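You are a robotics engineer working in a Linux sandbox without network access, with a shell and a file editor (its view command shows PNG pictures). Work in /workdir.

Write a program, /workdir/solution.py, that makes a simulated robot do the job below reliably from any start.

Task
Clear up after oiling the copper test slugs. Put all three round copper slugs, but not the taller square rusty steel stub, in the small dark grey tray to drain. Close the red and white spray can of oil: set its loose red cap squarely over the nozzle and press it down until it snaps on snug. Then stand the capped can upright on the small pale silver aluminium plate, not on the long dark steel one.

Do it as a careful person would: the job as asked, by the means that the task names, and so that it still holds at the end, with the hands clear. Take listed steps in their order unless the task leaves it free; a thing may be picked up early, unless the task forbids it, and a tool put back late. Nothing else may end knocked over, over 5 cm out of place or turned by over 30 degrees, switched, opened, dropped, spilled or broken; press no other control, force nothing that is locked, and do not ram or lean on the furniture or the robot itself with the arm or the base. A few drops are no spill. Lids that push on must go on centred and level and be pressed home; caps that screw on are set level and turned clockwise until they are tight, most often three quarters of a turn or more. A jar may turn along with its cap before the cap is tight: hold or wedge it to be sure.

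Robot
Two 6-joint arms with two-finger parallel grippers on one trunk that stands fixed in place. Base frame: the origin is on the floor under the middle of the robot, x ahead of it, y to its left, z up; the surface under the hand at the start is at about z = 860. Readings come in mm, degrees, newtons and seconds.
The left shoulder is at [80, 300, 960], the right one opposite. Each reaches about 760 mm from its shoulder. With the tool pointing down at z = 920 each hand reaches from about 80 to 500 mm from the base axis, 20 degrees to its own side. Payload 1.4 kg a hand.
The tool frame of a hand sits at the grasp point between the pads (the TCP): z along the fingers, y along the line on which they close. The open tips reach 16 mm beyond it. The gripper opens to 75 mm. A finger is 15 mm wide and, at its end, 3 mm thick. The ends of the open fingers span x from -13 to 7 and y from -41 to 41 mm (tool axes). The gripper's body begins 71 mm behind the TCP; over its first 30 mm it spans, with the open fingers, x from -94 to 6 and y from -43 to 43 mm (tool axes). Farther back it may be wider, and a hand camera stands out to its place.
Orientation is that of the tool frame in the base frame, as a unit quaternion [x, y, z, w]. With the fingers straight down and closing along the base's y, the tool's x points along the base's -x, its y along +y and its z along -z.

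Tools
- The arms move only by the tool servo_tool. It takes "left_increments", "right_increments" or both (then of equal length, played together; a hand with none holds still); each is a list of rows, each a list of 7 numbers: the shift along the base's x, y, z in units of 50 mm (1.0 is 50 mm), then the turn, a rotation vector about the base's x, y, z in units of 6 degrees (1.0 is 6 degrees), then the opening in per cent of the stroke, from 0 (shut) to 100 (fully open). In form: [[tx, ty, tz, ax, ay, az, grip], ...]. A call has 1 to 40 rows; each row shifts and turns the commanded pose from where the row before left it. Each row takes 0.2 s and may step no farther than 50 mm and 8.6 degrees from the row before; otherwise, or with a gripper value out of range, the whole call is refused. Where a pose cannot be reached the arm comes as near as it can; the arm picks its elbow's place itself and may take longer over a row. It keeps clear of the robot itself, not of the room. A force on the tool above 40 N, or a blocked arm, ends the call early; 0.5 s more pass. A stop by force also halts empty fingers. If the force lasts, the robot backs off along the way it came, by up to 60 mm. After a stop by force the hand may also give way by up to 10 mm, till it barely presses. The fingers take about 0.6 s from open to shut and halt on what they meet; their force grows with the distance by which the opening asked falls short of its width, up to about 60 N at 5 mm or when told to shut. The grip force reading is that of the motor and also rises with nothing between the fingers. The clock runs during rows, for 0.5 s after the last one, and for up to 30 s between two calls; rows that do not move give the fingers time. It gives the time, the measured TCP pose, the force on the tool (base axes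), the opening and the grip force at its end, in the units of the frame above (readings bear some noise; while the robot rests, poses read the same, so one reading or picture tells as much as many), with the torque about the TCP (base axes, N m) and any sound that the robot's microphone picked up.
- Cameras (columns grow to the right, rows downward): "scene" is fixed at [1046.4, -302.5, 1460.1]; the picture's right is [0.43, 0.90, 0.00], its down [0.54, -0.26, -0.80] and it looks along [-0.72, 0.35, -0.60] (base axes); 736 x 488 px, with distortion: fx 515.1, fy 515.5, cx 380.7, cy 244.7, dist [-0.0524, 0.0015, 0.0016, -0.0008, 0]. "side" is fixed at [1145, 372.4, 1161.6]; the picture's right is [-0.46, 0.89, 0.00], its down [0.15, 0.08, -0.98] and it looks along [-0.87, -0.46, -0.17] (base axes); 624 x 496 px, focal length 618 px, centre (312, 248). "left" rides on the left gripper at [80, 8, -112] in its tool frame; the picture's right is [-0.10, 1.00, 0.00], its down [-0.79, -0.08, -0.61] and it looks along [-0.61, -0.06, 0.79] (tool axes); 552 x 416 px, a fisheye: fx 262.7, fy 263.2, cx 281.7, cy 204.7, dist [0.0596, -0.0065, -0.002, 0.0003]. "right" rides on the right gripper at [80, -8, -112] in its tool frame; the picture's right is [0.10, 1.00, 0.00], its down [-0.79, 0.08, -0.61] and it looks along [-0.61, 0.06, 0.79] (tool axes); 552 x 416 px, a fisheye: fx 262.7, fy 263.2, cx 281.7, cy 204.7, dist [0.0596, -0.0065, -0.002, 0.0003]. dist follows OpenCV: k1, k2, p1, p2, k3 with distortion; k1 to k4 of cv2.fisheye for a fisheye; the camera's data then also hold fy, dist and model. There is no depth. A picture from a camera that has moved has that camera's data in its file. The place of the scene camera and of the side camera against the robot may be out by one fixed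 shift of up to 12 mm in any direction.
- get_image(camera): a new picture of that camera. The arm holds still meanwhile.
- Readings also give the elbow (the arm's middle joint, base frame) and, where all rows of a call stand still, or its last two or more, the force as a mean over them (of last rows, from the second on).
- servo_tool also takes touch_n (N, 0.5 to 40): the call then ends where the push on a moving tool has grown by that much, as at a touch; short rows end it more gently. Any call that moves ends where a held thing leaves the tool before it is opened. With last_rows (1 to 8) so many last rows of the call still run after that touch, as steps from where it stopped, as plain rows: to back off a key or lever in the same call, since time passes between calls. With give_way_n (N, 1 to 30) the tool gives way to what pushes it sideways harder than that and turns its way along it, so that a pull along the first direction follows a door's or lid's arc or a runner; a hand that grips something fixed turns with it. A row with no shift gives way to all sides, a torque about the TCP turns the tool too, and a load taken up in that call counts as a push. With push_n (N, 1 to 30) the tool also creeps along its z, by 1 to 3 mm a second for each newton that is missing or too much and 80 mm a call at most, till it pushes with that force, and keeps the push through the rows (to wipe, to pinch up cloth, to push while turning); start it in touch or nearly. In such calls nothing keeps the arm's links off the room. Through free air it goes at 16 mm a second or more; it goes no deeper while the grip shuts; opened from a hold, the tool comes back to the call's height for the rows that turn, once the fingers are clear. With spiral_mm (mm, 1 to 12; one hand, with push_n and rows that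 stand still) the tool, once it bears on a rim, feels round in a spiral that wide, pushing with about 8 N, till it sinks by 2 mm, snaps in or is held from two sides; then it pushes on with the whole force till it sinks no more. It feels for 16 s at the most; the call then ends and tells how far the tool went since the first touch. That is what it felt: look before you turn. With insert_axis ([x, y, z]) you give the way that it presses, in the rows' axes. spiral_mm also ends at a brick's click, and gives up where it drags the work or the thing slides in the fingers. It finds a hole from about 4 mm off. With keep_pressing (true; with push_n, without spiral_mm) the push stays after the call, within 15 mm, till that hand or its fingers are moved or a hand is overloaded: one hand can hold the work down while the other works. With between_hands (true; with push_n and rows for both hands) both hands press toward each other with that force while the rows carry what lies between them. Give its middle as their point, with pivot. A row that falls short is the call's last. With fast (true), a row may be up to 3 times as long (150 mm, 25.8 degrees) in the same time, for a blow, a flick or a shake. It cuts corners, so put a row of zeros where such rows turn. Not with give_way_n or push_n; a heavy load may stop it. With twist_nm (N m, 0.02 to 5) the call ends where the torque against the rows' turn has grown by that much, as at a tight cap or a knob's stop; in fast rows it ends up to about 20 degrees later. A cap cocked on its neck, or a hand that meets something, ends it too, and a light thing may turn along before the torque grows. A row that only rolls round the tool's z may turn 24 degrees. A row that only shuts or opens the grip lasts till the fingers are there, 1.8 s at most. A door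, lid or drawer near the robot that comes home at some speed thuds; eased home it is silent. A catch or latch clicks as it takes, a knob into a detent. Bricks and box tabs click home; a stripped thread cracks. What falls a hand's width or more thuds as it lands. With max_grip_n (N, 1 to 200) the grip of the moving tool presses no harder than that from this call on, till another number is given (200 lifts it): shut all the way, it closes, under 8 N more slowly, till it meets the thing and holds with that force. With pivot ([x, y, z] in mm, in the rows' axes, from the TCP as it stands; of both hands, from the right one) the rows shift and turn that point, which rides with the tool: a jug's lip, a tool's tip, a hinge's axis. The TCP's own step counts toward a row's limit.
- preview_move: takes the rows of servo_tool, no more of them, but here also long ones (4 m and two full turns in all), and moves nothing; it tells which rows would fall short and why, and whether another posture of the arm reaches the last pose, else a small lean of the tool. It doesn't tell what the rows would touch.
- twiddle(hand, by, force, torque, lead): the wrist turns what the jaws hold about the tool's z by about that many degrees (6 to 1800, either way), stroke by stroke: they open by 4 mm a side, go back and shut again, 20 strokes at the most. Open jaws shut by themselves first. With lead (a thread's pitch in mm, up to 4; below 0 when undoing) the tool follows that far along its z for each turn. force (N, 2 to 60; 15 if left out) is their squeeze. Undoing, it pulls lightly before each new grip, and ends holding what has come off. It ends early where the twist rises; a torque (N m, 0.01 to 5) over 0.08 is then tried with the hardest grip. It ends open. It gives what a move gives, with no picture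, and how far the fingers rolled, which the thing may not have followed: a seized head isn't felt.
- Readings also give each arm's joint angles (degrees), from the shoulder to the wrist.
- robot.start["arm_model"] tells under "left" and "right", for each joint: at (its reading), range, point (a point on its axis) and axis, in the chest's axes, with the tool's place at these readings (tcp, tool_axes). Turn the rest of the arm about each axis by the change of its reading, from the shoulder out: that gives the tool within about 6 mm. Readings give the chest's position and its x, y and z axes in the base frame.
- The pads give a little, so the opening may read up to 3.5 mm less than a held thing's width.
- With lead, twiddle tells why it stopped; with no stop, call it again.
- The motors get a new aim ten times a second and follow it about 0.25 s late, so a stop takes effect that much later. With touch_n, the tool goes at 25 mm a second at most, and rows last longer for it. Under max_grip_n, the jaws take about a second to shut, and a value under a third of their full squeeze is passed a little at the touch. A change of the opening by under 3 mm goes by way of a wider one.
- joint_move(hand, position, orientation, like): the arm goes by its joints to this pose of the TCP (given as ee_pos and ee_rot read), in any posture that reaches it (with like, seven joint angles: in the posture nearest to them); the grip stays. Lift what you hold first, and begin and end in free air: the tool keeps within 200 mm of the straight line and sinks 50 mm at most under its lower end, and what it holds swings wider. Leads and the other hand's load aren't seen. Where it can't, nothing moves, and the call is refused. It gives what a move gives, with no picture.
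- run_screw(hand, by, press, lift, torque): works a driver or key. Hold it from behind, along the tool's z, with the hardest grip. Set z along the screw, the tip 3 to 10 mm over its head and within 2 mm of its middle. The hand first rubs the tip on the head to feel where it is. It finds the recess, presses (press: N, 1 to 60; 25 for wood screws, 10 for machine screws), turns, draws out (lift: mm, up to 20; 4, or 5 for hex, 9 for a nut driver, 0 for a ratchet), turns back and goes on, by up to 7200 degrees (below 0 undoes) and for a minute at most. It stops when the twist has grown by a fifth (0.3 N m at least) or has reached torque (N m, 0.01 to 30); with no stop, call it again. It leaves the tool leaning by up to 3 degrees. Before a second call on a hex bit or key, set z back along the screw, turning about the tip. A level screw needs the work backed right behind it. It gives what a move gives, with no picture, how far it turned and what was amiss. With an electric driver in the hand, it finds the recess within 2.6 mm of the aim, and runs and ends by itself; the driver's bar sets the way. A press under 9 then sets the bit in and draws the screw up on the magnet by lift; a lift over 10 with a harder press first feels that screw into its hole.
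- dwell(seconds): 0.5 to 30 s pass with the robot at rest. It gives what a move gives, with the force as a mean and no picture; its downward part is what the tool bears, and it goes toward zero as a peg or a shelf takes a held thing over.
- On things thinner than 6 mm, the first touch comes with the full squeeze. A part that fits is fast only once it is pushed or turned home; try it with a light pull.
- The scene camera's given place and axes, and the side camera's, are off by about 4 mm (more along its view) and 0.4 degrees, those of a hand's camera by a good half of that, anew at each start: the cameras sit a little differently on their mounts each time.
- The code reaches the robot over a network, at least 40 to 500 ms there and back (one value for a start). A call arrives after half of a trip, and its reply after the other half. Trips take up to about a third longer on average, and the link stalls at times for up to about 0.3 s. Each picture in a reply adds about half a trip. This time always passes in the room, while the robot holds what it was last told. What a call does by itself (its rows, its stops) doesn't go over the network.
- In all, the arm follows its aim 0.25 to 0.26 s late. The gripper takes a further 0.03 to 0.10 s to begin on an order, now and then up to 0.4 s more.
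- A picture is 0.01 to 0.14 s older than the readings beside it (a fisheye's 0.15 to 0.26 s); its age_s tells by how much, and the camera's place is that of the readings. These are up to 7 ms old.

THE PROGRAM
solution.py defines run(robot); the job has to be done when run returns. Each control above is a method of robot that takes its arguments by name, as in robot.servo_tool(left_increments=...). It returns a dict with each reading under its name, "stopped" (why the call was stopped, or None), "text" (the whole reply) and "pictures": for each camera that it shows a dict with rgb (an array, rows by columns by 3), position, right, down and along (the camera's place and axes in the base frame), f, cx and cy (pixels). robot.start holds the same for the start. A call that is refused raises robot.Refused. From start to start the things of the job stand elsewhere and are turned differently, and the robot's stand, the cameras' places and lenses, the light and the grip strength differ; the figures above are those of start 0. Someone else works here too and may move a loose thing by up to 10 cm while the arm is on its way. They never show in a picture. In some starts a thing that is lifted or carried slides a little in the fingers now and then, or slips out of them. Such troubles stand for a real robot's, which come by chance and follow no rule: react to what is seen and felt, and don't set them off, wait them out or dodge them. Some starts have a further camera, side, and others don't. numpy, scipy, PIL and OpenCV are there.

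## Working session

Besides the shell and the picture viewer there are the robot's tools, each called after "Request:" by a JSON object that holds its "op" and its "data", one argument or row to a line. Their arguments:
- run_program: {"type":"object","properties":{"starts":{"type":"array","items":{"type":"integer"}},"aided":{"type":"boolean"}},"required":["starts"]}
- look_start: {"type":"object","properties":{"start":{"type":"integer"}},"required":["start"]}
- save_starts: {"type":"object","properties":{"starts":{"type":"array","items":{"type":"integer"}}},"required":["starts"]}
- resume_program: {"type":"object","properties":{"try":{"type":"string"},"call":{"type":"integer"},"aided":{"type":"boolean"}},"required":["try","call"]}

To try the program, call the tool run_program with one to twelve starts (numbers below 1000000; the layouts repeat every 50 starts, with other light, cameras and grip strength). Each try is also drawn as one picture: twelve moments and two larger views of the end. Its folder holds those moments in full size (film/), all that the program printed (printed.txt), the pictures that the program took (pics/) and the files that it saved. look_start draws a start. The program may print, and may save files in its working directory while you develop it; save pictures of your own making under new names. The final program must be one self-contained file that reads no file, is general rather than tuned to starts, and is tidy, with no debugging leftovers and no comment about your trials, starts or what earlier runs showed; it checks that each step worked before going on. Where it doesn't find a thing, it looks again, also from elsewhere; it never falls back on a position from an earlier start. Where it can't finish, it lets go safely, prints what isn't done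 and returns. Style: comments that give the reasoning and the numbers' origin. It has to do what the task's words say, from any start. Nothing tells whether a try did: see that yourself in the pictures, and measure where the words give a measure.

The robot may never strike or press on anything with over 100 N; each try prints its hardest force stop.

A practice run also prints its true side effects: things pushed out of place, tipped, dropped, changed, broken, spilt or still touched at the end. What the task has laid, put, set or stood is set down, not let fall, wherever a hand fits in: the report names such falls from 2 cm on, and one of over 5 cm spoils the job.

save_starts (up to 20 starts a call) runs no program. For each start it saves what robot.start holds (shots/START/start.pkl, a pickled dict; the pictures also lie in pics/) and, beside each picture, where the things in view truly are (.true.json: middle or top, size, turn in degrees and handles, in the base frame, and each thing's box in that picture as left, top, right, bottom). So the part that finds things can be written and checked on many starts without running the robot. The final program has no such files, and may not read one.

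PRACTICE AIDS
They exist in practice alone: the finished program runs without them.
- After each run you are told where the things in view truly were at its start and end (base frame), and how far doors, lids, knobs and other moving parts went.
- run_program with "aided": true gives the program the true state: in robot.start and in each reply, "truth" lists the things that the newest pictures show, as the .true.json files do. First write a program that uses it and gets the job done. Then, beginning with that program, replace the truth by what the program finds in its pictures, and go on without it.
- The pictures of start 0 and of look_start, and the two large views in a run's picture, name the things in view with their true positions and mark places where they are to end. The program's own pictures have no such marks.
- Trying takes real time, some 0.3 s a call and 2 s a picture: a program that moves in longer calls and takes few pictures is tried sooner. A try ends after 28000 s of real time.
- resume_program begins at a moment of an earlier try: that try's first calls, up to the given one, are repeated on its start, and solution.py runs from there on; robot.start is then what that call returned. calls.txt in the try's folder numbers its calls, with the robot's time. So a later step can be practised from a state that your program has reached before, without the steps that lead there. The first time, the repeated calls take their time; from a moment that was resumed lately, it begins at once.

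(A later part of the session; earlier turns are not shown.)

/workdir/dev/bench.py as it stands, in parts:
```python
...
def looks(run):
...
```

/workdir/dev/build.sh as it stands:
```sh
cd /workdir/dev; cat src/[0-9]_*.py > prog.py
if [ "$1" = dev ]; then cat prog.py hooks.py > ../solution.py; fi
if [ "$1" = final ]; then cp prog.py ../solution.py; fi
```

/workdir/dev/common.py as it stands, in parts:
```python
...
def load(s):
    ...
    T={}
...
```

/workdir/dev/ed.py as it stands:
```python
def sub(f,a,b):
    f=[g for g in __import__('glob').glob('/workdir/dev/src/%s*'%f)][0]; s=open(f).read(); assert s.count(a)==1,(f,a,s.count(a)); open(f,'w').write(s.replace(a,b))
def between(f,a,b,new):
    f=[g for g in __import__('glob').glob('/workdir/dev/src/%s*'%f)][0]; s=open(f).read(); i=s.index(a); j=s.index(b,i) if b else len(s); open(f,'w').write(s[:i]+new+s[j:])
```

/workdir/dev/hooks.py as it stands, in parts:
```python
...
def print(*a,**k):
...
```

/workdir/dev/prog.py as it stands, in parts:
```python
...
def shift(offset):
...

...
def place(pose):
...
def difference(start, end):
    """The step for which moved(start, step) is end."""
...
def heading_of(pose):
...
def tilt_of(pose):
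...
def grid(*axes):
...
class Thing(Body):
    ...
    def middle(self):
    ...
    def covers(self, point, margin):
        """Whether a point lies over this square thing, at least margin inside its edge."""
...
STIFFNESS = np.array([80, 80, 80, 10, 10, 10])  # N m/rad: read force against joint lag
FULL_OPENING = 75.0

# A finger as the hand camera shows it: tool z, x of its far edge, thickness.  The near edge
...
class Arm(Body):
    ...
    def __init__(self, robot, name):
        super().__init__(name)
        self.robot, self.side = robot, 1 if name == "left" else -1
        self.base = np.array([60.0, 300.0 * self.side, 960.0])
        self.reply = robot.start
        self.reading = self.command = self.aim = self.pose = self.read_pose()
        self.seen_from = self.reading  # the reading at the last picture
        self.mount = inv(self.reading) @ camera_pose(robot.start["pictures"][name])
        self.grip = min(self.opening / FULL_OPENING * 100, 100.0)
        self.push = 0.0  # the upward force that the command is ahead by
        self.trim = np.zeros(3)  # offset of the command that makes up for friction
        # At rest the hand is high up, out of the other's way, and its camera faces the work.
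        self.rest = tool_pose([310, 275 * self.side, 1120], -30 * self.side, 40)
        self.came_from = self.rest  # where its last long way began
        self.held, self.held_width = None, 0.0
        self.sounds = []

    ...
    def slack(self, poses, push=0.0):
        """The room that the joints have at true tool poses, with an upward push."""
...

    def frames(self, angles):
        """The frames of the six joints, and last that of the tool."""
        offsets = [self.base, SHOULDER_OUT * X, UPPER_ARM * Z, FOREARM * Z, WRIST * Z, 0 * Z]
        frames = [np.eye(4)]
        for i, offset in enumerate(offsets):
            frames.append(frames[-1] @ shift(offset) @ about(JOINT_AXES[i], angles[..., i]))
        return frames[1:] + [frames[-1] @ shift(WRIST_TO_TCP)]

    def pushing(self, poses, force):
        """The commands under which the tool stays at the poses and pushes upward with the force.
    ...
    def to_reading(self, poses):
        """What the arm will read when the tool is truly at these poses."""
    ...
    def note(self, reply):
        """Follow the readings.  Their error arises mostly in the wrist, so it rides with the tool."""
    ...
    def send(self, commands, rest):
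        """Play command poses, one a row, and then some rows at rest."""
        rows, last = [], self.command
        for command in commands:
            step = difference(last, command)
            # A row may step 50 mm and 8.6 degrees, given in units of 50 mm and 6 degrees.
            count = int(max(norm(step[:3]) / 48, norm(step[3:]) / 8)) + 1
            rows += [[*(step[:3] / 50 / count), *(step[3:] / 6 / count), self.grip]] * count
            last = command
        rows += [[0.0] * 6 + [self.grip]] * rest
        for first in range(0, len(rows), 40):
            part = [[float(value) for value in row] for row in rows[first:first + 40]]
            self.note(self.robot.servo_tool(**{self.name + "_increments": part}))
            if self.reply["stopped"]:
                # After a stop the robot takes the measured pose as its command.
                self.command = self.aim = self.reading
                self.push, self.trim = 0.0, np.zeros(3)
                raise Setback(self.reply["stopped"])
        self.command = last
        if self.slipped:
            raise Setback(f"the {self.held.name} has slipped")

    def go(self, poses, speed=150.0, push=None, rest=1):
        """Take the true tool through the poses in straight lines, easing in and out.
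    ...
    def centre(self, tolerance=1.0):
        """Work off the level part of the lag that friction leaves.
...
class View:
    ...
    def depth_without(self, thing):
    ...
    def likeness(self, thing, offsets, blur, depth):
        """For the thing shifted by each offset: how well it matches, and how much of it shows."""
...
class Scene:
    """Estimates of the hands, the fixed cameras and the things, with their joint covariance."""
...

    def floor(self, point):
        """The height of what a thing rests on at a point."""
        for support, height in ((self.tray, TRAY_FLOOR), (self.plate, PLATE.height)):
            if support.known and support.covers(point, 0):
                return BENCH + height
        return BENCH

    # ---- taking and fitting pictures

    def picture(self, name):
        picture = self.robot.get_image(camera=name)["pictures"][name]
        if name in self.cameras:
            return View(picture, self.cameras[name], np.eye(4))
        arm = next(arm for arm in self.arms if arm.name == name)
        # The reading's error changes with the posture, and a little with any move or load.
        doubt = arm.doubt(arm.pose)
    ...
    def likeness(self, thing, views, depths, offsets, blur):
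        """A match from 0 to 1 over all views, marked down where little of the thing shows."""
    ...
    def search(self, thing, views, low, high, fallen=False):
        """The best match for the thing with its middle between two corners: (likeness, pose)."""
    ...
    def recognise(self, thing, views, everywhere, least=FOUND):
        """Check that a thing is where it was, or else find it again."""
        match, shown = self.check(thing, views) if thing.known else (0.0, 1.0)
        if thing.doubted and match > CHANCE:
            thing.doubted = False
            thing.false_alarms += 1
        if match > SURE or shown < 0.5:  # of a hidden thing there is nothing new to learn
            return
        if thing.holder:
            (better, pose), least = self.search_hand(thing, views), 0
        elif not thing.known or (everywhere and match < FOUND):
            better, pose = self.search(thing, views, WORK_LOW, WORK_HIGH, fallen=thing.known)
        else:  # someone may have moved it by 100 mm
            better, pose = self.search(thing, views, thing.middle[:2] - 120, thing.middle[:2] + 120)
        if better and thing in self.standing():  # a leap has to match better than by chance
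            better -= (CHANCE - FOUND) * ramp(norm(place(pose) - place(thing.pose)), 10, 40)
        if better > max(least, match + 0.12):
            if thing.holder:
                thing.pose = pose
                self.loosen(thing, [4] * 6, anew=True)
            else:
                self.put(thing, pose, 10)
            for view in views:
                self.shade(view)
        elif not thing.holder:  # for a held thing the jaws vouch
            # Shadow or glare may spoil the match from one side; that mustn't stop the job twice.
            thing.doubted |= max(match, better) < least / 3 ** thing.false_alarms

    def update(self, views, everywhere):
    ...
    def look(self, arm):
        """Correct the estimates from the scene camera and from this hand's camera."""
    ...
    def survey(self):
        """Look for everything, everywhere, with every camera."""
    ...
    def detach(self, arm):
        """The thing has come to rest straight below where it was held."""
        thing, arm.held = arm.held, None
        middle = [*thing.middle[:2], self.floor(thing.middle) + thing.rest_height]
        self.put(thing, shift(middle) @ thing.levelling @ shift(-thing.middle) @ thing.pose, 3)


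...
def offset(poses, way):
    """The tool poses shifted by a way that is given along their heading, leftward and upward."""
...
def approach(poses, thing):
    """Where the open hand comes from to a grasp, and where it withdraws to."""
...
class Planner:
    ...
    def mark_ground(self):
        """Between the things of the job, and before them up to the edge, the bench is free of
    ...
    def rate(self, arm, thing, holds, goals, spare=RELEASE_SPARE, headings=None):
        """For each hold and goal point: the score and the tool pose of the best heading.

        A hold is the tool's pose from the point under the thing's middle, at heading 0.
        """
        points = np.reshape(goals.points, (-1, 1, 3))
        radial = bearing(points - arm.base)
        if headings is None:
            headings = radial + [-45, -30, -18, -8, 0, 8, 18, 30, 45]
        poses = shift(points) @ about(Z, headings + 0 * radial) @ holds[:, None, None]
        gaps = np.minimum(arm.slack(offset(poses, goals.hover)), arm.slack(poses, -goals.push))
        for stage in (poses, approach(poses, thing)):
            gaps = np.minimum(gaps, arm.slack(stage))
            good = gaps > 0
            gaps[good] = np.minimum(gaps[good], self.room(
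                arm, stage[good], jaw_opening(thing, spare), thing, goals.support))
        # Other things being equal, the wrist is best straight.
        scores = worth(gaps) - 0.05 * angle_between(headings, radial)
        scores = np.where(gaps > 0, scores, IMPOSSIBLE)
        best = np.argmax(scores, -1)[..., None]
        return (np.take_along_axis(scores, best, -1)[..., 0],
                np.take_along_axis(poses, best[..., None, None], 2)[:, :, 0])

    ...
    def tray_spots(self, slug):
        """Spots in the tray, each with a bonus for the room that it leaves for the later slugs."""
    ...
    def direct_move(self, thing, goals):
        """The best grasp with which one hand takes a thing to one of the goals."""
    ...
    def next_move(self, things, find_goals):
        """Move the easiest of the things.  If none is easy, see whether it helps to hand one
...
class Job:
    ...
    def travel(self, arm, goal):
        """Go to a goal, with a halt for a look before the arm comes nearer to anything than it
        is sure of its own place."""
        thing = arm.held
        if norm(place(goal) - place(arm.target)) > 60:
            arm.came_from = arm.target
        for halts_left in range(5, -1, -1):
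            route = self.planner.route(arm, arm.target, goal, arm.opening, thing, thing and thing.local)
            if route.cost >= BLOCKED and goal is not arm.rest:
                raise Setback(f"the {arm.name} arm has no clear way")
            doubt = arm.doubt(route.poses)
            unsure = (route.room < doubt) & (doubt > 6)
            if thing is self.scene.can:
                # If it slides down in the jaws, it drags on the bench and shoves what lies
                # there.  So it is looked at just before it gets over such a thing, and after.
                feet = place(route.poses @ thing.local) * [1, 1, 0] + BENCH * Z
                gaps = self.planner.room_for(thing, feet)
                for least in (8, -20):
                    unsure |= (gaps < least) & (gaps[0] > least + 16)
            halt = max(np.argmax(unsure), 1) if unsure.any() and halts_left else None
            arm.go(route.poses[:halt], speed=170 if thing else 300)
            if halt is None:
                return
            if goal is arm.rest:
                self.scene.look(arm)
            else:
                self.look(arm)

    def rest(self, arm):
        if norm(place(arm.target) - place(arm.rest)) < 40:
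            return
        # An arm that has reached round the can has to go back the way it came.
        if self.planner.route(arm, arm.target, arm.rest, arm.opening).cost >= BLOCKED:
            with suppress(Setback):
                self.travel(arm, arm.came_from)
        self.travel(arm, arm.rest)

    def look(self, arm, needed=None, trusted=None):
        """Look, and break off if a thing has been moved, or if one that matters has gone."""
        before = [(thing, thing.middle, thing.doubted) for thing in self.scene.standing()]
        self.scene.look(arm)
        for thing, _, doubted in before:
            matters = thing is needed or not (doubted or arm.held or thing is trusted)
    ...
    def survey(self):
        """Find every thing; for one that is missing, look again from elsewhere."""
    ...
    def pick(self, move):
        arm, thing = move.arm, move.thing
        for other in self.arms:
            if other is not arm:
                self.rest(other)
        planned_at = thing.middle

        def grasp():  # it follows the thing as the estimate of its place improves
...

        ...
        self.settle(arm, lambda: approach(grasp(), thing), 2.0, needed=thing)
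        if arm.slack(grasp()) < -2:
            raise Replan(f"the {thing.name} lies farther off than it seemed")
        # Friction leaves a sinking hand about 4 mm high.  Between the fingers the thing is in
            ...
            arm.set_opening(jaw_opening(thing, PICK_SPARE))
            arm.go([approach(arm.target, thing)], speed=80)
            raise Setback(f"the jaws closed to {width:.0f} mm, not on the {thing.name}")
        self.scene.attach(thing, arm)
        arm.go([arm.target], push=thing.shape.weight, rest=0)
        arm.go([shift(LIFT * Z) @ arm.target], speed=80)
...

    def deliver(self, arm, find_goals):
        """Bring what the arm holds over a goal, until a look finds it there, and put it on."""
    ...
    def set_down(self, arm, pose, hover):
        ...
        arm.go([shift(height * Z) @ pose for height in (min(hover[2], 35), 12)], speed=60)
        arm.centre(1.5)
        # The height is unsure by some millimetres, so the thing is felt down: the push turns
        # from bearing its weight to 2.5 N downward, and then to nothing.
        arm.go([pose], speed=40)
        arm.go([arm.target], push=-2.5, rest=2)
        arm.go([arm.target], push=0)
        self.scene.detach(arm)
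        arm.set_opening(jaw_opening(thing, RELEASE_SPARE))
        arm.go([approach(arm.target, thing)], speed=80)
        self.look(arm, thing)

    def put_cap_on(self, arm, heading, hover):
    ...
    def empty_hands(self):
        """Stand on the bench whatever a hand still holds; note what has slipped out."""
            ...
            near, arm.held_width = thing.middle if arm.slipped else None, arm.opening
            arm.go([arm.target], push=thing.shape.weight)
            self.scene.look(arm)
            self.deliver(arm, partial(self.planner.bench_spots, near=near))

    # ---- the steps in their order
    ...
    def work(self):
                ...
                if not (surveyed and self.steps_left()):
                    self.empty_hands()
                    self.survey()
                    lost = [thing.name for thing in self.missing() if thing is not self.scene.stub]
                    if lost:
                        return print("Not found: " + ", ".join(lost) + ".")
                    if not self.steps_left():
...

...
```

```bash
cd /workdir/dev; export OMP_NUM_THREADS=1 OPENBLAS_NUM_THREADS=1; cat > e2.py <<'EOF'
from ed import *
sub('2','''FULL_OPENING = 75.0
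''','''# Under a weight, the robot stops as blocked once the tool truly hangs this far from its command.
MOST_SAG = 90.0
FULL_OPENING = 75.0
''')
sub('2','''        self.trim = np.zeros(3)  # offset''','''        self.most_sag = MOST_SAG
        self.trim = np.zeros(3)  # offset''')
sub('2','''    def frames(self, angles):''','''    def sag_left(self, poses, weight):
        """How much more the tool may sag at true poses where it bears a weight."""
        commands = self.pushing(self.to_reading(poses), weight)
        return self.most_sag - norm(place(commands) - place(poses), axis=-1)

    def frames(self, angles):''')
sub('2','''            if self.reply["stopped"]:
''','''            if self.reply["stopped"]:
                if "blocked" in self.reply["stopped"] and self.held and self.push >= 0:
                    self.most_sag -= 10  # so that the next plan spares this arm
''')
sub('5','''        gaps = np.minimum(arm.slack(offset(poses, goals.hover)), arm.slack(poses, -goals.push))
''','''        above = offset(poses, goals.hover)
        gaps = np.minimum.reduce([arm.slack(above), arm.sag_left(above, thing.shape.weight),
                                  arm.slack(poses, -goals.push)])
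''')
sub('6','''        if arm.slack(grasp()) < -2:
''','''        if min(arm.slack(grasp()), arm.sag_left(grasp(), thing.shape.weight)) < -2:
''')
sub('6','''        arm.centre(1.5)
        # The height is unsure by some millimetres, so the thing is felt down: the push turns
        # from bearing its weight to 2.5 N downward, and then to nothing.
        arm.go([pose], speed=40)
        arm.go([arm.target], push=-2.5, rest=2)
''','''        arm.centre(1.5)
        arm.go([pose], speed=40)
        self.let_go(arm)
        self.look(arm, thing)

    def let_go(self, arm):
        """The height is unsure by some millimetres, so the thing is felt down: the push turns
        from bearing its weight to 2.5 N downward, and then to nothing."""
        thing = arm.held
        arm.go([arm.target], push=-2.5, rest=2)
''')
sub('6','''        arm.go([approach(arm.target, thing)], speed=80)
        self.look(arm, thing)

    def put_cap_on''','''        arm.go([approach(arm.target, thing)], speed=80)

    def put_cap_on''')
sub('6','''            arm.go([arm.target], push=thing.shape.weight)
            self.scene.look(arm)
            self.deliver(arm, partial(self.planner.bench_spots, near=near))
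''','''            self.scene.look(arm)
            if self.scene.drop(thing) < 8 and tilt_of(thing.levelling) < 8:
                self.let_go(arm)  # it rests there already
            else:
                arm.go([arm.target], push=thing.shape.weight)
                self.deliver(arm, partial(self.planner.bench_spots, near=near))
''')
sub('6','''        self.empty_hands()
        for arm in self.arms:
            self.rest(arm)

''','''        with suppress(Setback):
            self.empty_hands()
        for arm in self.arms:
            if arm.held:  # no way leads to a free spot, so it goes straight down
                arm.go([shift(-self.scene.drop(arm.held) * Z) @ arm.target], speed=40)
                self.let_go(arm)
            self.rest(arm)

''')
sub('4','''    # ---- taking and fitting pictures''','''    def drop(self, thing):
        """How far a thing is above where it would rest."""
        return thing.middle[2] - thing.rest_height - self.floor(thing.middle)

    # ---- taking and fitting pictures''')
sub('4','''        middle = [*thing.middle[:2], self.floor(thing.middle) + thing.rest_height]
''','''        middle = thing.middle - self.drop(thing) * Z
''')
EOF
python e2.py; sh build.sh; cat > t_sag.py <<'EOF'
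from bench import *
import sys
for k,sc,views in looks('016_start32'):
    if k in (14,17,18):
        for a in sc.arms: a.aim=a.reading
        sc.edge=412; pl=Planner(sc); pl.mark_ground()
        print(k,[difference(a.reading,a.pose).round(1) for a in sc.arms])
        for t in sc.slugs:
            if not sc.tray.covers(t.middle,0):
                m=pl.direct_move(t,pl.tray_spots(t)); print('  ',t.name,m.arm and (m.arm.name,round(m.score),round(180-tilt_of(m.grasp)),round(heading_of(m.grasp)),m.arm.sag_left(m.grasp,t.shape.weight).round()))
        m=pl.next_move([t for t in sc.slugs if not sc.tray.covers(t.middle,0)],pl.tray_spots); print('  next',m.thing.name,m.arm.name,m.score)
    if k>=18: break
EOF
python t_sag.py; python s.py 016 330 | grep -v start32
```

```text
14 [array([ 9. ,  4. ,  3.4,  1.1, -0.4, -0.9]), array([ -0.4,   0.9, -11.7,   3. ,   5.8,  -3.5])]
   tall slug ('left', 25, 38, -58, np.float64(73.0))
   first small slug ('left', 8, 38, 15, np.float64(78.0))
  next tall slug left 24.54287110910395
17 [array([ 5.9,  8.3,  7.3,  0.8, -1.4, -1. ]), array([ -0.2,   0.5, -11.4,   3. ,   5.8,  -3.5])]
   tall slug ('right', 19, 60, 49, np.float64(25.0))
   first small slug ('left', 9, 38, 15, np.float64(75.0))
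  next tall slug right 18.983955463758704
18 [array([ 5.7,  7.9,  7.3,  0.8, -1.4, -0.9]), array([ 18. , -13.9, -31.5,  -2.8,   6.9,  -1.6])]
   tall slug ('left', 19, 38, -58, np.float64(74.0))
   first small slug ('left', 9, 38, 16, np.float64(76.0))
  next tall slug left 18.79276086190588
016_start25 L2<sec l45 s30>; L8<fir l38 s27>; L14 fir*:0.62[-1,3,3]>>16; L16<tal l45 s32>; L22<cap~ l30 s9>; L28 cap*:0.78>>9; L29<cap r30 s20>; !! c192 snap None push -10.0 opening 64.7; L37<can r70 s29>; L46 ALL DONE. | grasp dz 0.8 1.5 1.6 4. -0.4 0.5
016_start26 L2<sec r30 s34>; L8<fir r30 s31>; L13 fir*:0.82>>9; L14<tal r45 s31>; L20<cap r38 s20>; L25 cap*:0.81>>13; !! c145 snap None push -12.0 opening 64.7; L29<can r65 s28>; L39 ALL DONE. | grasp dz 4. 5.6 2.2 6.2 -5.4
016_start27 L2<fir r50 s26>; L7 fir*:0.56>>10; L9<sec l45 s25>; L10 sec:0.81>>97; L10 PLANNING ANEW: THE SECOND SMALL SLUG HAS BEEN MOVED.; L10<sec l45 s24>; L17<tal l52 s22>; L24 tal*:0.66>>10; L25 tal*:0.64>>11; L27<cap l50 s18>; L32 cap*:0.68[-4,1,-1]>>19; !! c180 snap None push -10.0 opening 64.3; L37<can l70 s29>; L46 ALL DONE. | grasp dz 5.4 3.6 -0.8 1.5 2.
016_start28 L2<fir r38 s25>; L8<tal l60 s20>; L14<sec r45 s12>; L22<cap r50 s18>; !! c161 snap None push -12.0 opening 64.8; L31<can r70 s28>; L41 ALL DONE. | grasp dz 0.8 5.8 6.1 3.3 -2.
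016_start29 L2<fir l30 s33>; L8<sec l30 s30>; L14<tal l38 s23>; L20<cap l38 s20>; !! c139 snap None push -12.0 opening 64.8; L28<can l70 s29>; L37 ALL DONE. | grasp dz 0.6 -0.3 -1.5 5.1 -1.3
016_start31 L2<fir l30 s32>; L8<sec l38 s32>; L14<tal l45 s31>; L15 tal:0.78>>68; L15 PLANNING ANEW: THE TALL SLUG HAS BEEN MOVED.; L15<tal l45 s31>; L21<cap l38 s20>; !! c146 snap None push -10.0 opening 64.8; L31<can l70 s29>; L42 ALL DONE. | grasp dz 3.7 2.1 6.7 4.4 -1.3
016_start33 L2<sec l38 s30>; L8<tal l52 s24>; L14<fir l38 s21>; L20<cap l45 s19>; !! c143 snap None push -12.0 opening 64.4; L29<can l70 s29>; L39 ALL DONE. | grasp dz 3.4 5.3 6.8 2.7 2.7
016_start34 L2<fir l45 s28>; L3 fir:0.77>>67; L3 PLANNING ANEW: THE FIRST SMALL SLUG HAS BEEN MOVED.; L3<sec l45 s28>; L9<tal l52 s25>; L10 sec:0.72>>9; L14 tal*:0.77>>9; L15<fir l50 s12>; L22 fir*:0.64>>21; L23<cap l38 s20>; !! c162 snap None push -10.0 opening 64.5; L32<can l70 s29>; L36 can*:0.59[-2,-1,0]>>53; L42 ALL DONE. | grasp dz 2.2 5.3 3. 1.6 -1.6
016_start35 L2<fir r45 s19>; L8 fir*:0.72>>12; L9<tal l60 s19>; L15<sec r50 s14>; L21<cap~ l30 s11>; L27<cap r38 s20>; !! c199 snap None push -12.0 opening 63.9; L38<can r70 s28>; L48 ALL DONE. | grasp dz 7.8 4. 6. 4. 7.3 -2.8
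016_start36 L2<sec r38 s33>; L5 SETBACK: THE SECOND SMALL SLUG HAS SLIPPED.; !! c27 None stopped in row 2 (right hand): the held thing left the tool; the commanded pose is now the measured one push 1.9 openi; L5 THE SECOND SMALL SLUG HAS SLIPPED OUT OF THE RIGHT HAND.; L7<sec r38 s33>; L13<fir r38 s30>; L19<tal l52 s24>; L26<cap r45 s18>; L | grasp dz 6.9 6.8 7.8 4.5 -1.2 -2.
016_start37 L2 tra:0.42[-1,-14,0]; L2<sec l30 s34>; L3 sec:0.63>>73; L3 tra:0.34[-1,-14,0]; L3 PLANNING ANEW: THE SECOND SMALL SLUG HAS BEEN MOVED.; L3<fir l30 s34>; L4 tra:0.37[-1,-14,0]; L5 tra:0.36[-1,-14,0]; L6 tra:0.37[0,-14,0]; L7 tra:0.37[0,-14,0]; L8 tra:0.35[0,-15,0]; L9 fir*:0.80[-3,-4,7]>>10; L9 tra:0.46[0,-14,0]; L10 tra:0.45[0, | grasp dz 4.4 2.3 2.9 4.8 1.6
```

```bash
cd /workdir/dev; grep -o 'L[0-9]* c\|tra[?*]*:[^ ]*' ../runs/016_start37/log.txt | paste - - | head -24 | tr '\n' ';'; python - <<'EOF'
import cv2,numpy as np
im=cv2.imread('/workdir/runs/016_start37/L002.jpg'); print(im.shape)
a=cv2.resize(im[190:330,300:480],None,fx=4.5,fy=4.5,interpolation=cv2.INTER_CUBIC)
b=im[:,736:]; b=cv2.resize(b,None,fx=1.0,fy=1.0)
W=max(a.shape[1],b.shape[1]); cv2.imwrite('/workdir/view/a.png',np.vstack([np.pad(x,((0,0),(0,W-x.shape[1]),(0,0))) for x in (a,b)]))
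EOF
```

```text
L1 c	tra:0.42[-1,-13,0];L2 c	tra:0.42[-1,-14,0];L3 c	tra:0.34[-1,-14,0];L4 c	tra:0.37[-1,-14,0];L5 c	tra:0.36[-1,-14,0];L6 c	tra:0.37[0,-14,0];L7 c	tra:0.37[0,-14,0];L8 c	tra:0.35[0,-15,0];L9 c	tra:0.46[0,-14,0];L10 c	tra:0.45[0,-13,0];L11 c	tra:0.43[-1,-12,0];L12 c	tra:0.42[-1,-12,0];L13 c	tra:0.45[-1,-12,0];L14 c	tra:0.44[-1,-13,0];L15 c	tra:0.47[-1,-11,0];L16 c	tra:0.43[-1,-11,0];L17 c	tra:0.45[-1,-11,0];L18 c	tra:0.46[-1,-13,0];L19 c	tra:0.48[0,-13,0];L20 c	tra:0.46[0,-13,0];L21 c	tra:0.36[-1,-12,0];L22 c	tra:0.51>>12;L23 c	tra:0.51;L24 c	tra:0.52;(496, 2464, 3)
```

View /workdir/view/a.png

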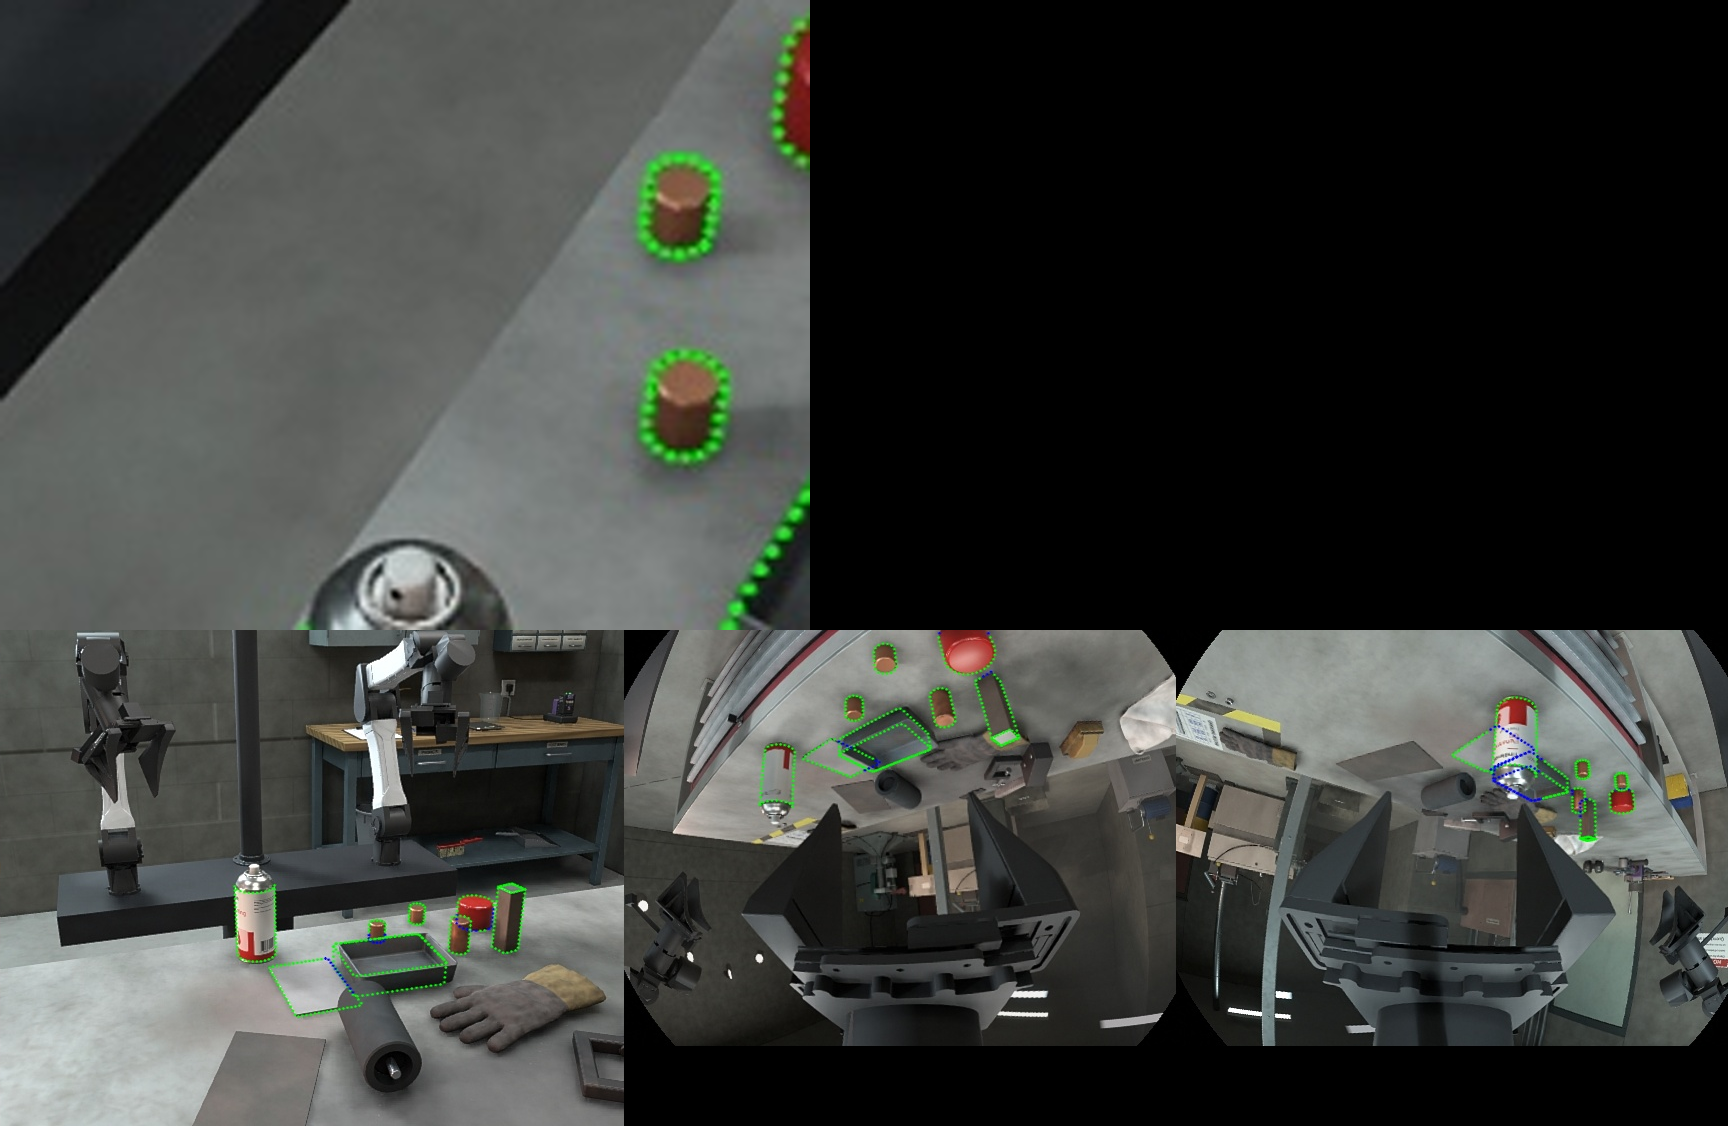

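```bash
cd /workdir/dev; export OMP_NUM_THREADS=1 OPENBLAS_NUM_THREADS=1; cat > t_tr.py <<'EOF'
from bench import *
import sys,time
for k,sc,views in looks('016_start37'):
    if k in (1,2,3,6,9,15):
        t=sc.tray; depths=[v.depth_without(t) for v in views]; off=grid([0],np.arange(-4,20,2),[0])
        print(k,'all',sc.likeness(t,views,depths,off,1)[0], 'coarse',sc.likeness(t,views,depths,off,2)[0].round(2)[[2,9]])
        if k==2:
            for v,d in zip(views,depths): print('   ',v.body.name,v.likeness(t,off,1+(v.body in sc.arms),d)[0])
        b,p=sc.search(t,views,t.middle[:2]-120,t.middle[:2]+120); print('   search %.2f'%b,difference(t.pose,p))
    if k>=15: break
EOF
python t_tr.py; cat t_detect.py | head -50
```

```text
1 all [0.41 0.42 0.42 0.42 0.43 0.44 0.45 0.46 0.45 0.43 0.4  0.36] coarse [0.43 0.42]
   search 0.47 [ 0.    9.    0.    0.    0.   -2.38]
2 all [0.41 0.42 0.42 0.43 0.43 0.44 0.45 0.47 0.46 0.43 0.4  0.36] coarse [0.44 0.42]
    scene [0.5  0.5  0.51 0.49 0.48 0.45 0.43 0.45 0.43 0.38 0.33 0.27]
    side [0.43 0.44 0.44 0.43 0.43 0.46 0.49 0.54 0.54 0.49 0.45 0.43]
    left [0.27 0.28 0.29 0.33 0.38 0.39 0.44 0.45 0.45 0.45 0.45 0.43]
    right [0.56 0.57 0.54 0.55 0.53 0.52 0.49 0.45 0.42 0.39 0.35 0.31]
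   search 0.47 [ 0.    9.    0.    0.    0.   -2.43]
3 all [0.34 0.34 0.34 0.35 0.35 0.34 0.34 0.37 0.36 0.33 0.29 0.24] coarse [0.37 0.33]
   search 0.39 [ 0.    9.    0.    0.    0.   -2.45]
6 all [0.36 0.37 0.37 0.36 0.35 0.35 0.35 0.36 0.37 0.36 0.33 0.29] coarse [0.39 0.36]
   search 0.39 [ 0.   10.5   0.    0.    0.   -2.35]
9 all [0.45 0.46 0.46 0.46 0.44 0.46 0.48 0.5  0.41 0.37 0.32 0.27] coarse [0.47 0.38]
   search 0.51 [ 0.    9.    0.    0.    0.   -0.75]
15 all [0.41 0.47 0.47 0.43 0.39 0.34 0.32 0.35 0.32 0.27 0.21 0.16] coarse [0.48 0.28]
   search 0.49 [ 1.5   0.    0.    0.    0.   -0.04]
import sys,time
from common import *
import prog; from prog import *
NAMES={'can':'penetrating oil can','cap':'lid','tall slug':'tall copper slug','tray':'offcut tray','stub':'rusty steel stub','plate':'aluminium coupon'}
class Fake:
    def __init__(s,d): s.start=d
    def get_image(s,camera): return s.start
def err(t,T):
    ns=[NAMES[t.name]] if t.name in NAMES else ['medium copper slug','short copper slug']
    return min((t.middle[:2]-T[n]['centre'][:2] for n in ns),key=norm)
def overlay(view,sc,scale=1):
    im=cv2.resize(view.rgb,None,fx=scale,fy=scale,interpolation=cv2.INTER_CUBIC)
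    for t in sc.known():
        dp=view.depth_without(t)
        for o in view.outlines(t,120):
            uv=view.project(o.points)
            for p,v in zip(uv,view.visible(o.points,uv,dp)): cv2.circle(im,tuple(np.round(((p+.5)*scale-.5).clip(-999,9999)*16).astype(int)),10,(0,255,0) if v else (0,0,255),-1,cv2.LINE_AA,4)
    return im
def one(s,cams=('scene',)):
    sc=Scene(Fake(load(s)));T=truth(s); views=[sc.picture(c) for c in cams]; out=[];t0=time.time();bad=False
    for t in sc.things:
        for v in views: sc.shade(v)
        m,pose=sc.search(t,views,WORK_LOW,WORK_HIGH)
        if m>0.1: sc.put(t,pose)
        out.append(m)
    for v in views: sc.fit(v,sc.known())
    E=np.array([err(t,T) if t.known else [999,999] for t in sc.things]); E=norm(E-np.median(E,0),axis=1)
    # best wrong match
    sec=[]
    for t in sc.things:
        if not t.known or 'small' in t.name: sec.append(0); continue
        ghost=t.at(t.pose); ghost.name='ghost'; sc.things.append(ghost)
        for v in views: sc.shade(v)
        pl=sc.plate; sc.plate=Thing('x',PLATE) if t is pl else pl
        if t is pl: [v.shade('ghost',*ghost.spheres()) for v in views]
        sec.append(sc.search(t,views,WORK_LOW,WORK_HIGH)[0] if SEC else 0); sc.things.pop(); sc.plate=pl
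    for v in views: sc.shade(v)
    return s,out,E,sec,overlay(views[0],sc),time.time()-t0
SEC=len(sys.argv)>2
if __name__=='__main__':
    from multiprocessing import Pool
    S=eval(sys.argv[1]); R=Pool(2).map(one,S); ims=[]
    for s,out,E,sec,im,t in R:
        if E.max()>8 or min(out)<.35 or len(S)<8:
            print(s,' '.join('%.2f/%.0f'%(m,e) for m,e in zip(out,E)),'%.1fs'%t); cv2.putText(im,str(s),(5,25),0,.9,(255,255,0),2); ims.append(im)
    M=np.array([r[1] for r in R]);E=np.array([r[2] for r in R]);Q=np.array([r[3] for r in R]); np.set_printoptions(precision=2,suppress=True)
    print('can cap tall s1 s2 tray stub plate'); print('match',np.percentile(M,[0,10,50],0)); print('err',np.percentile(E,[50,90],0)); print('second',np.percentile(Q,[50,90,100],0),np.mean([r[5] for r in R]))
    if ims: sheet(ims[:6],2,'../view/a.png')
```

```bash
cd /workdir/dev; export OMP_NUM_THREADS=1 OPENBLAS_NUM_THREADS=1; cat > e3.py <<'EOF'
from ed import *
sub('4','''        if better > max(least, match + 0.12):
''','''        # A survey has views from all sides, so there even a slightly better match is believed.
        if better > max(least, match + (0.02 if everywhere else 0.12)):
''')
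EOF
python e3.py; sh build.sh; cat > t_sv.py <<'EOF'
"""Redo the first survey of runs."""
import sys,pickle,glob,time,importlib,numpy as np
P=importlib.import_module(sys.argv[2] if len(sys.argv)>2 else 'prog'); from numpy.linalg import norm
N={'can':'penetrating oil can','cap':'lid','tall slug':'tall copper slug','tray':'offcut tray','stub':'rusty steel stub','plate':'aluminium coupon'}
def one(d):
    st,C=pickle.load(open(d+'/calls.pkl','rb')); i=next(i for i,c in enumerate(C) if c[0]=='image'); pics={}; T={t['name']:t for t in st.get('truth',[])}
    for c in C[i:i+4]:
        if c[0]=='image': pics[c[1]]=c[2]; T.update({t['name']:t for t in c[2].get('truth',[])})
    class R:
        start=st
        def get_image(camera): return pics[camera]
    sc=P.Scene(R)
    for a in sc.arms: a.note(C[i-1][2])
    t0=time.process_time(); sc.survey()
    E=np.array([min((t.middle[:2]-T[n]['centre'][:2] for n in ([N[t.name]] if t.name in N else ['medium copper slug','short copper slug'])),key=norm) if t.known else [99,99] for t in sc.things]); E=norm(E-np.median(E,0),axis=1)
    return d.split('/')[-1],E,time.process_time()-t0
from multiprocessing import Pool
R=Pool(2).map(one,[d for p in sys.argv[1].split(',') for d in sorted(glob.glob('/workdir/runs/%s*'%p))],1)
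for n,E,t in R:
    if E.max()>4.5: print(n,E.round(0))
print(len(R),'median',np.median([r[1] for r in R],0).round(1),'max',np.max([r[1] for r in R],0).round(1),'cpu',np.mean([r[2] for r in R]))
EOF
timeout 570 python t_sv.py 011,012,013,014,015,016
```

```text
(no output)
```

```bash
cd /workdir/dev; export OMP_NUM_THREADS=1 OPENBLAS_NUM_THREADS=1; ps aux --sort=-%cpu | head -5 | cut -c1-150; pkill -f t_sv.py; time timeout 300 python t_sv.py 016_start37,016_start32
```

```text
USER       PID %CPU %MEM    VSZ   RSS TTY      STAT START   TIME COMMAND
root      5413  0.3  0.0      0     0 ?        I    02:38   0:19 [kdamond.0]
root         1  0.2  0.3  65972 13544 ?        S<Ll Dec22   1:34 /process_api --firecracker-init --addr 0.0.0.0:2024 --max-ws-buffer-size 32768 --bloc
root      5761  0.0  0.0      0     0 ?        I    03:00   0:01 [kworker/0:1-virtio_vsock]
2 median [2.6 2.  1.2 1.  1.6 1.4 2.2 2.2] max [3.1 2.7 1.8 1.2 2.  1.5 3.  3.1] cpu 47.826325634499995
real	0m49.732s
user	1m35.971s
sys	0m0.304s
```

```bash
cd /workdir/dev; export OMP_NUM_THREADS=1 OPENBLAS_NUM_THREADS=1; for f in ../runs/01[456]*/log.txt; do grep -m1 -o '[0-9.]*s$' $f; done | tr '\n' ' '; timeout 400 python t_fake.py "[32,38,4,39]"; sh build.sh dev; cp prog.py prog_018.py; nohup python t_sv.py 011,012,013,014,015,016 prog_018 > /tmp/sv.txt 2>&1 &
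```

```text
53.4s 53.0s 51.6s 53.5s 51.0s 51.4s 49.5s 46.4s 47.6s 47.4s 47.3s 46.6s 49.5s 51.8s 50.8s 52.2s 49.3s 51.5s 52.0s 53.3s 49.4s 52.7s 52.2s 50.3s (32, [], 147, '209s robot', 81, '23s', '')
(38, [], 162, '218s robot', 96, '21s', '')multiprocessing.pool.RemoteTraceback: 
"""
Traceback (most recent call last):
  File "/workdir/dev/t_fake.py", line 49, in go
    with contextlib.redirect_stdout(out): job.begin(); job.work()
                                                       ~~~~~~~~^^
  File "/workdir/dev/prog.py", line 1629, in work
    if not (move and move.arm.held):
                     ^^^^^^^^^^^^^
AttributeError: 'NoneType' object has no attribute 'held'
"""

The above exception was the direct cause of the following exception:

Traceback (most recent call last):
  File "/workdir/dev/t_fake.py", line 54, in <module>
    for r in Pool(2).imap(go,eval(sys.argv[1])): print(r)
             ~~~~~~~~~~~~^^^^^^^^^^^^^^^^^^^^^^
AttributeError: 'NoneType' object has no attribute 'held'
```

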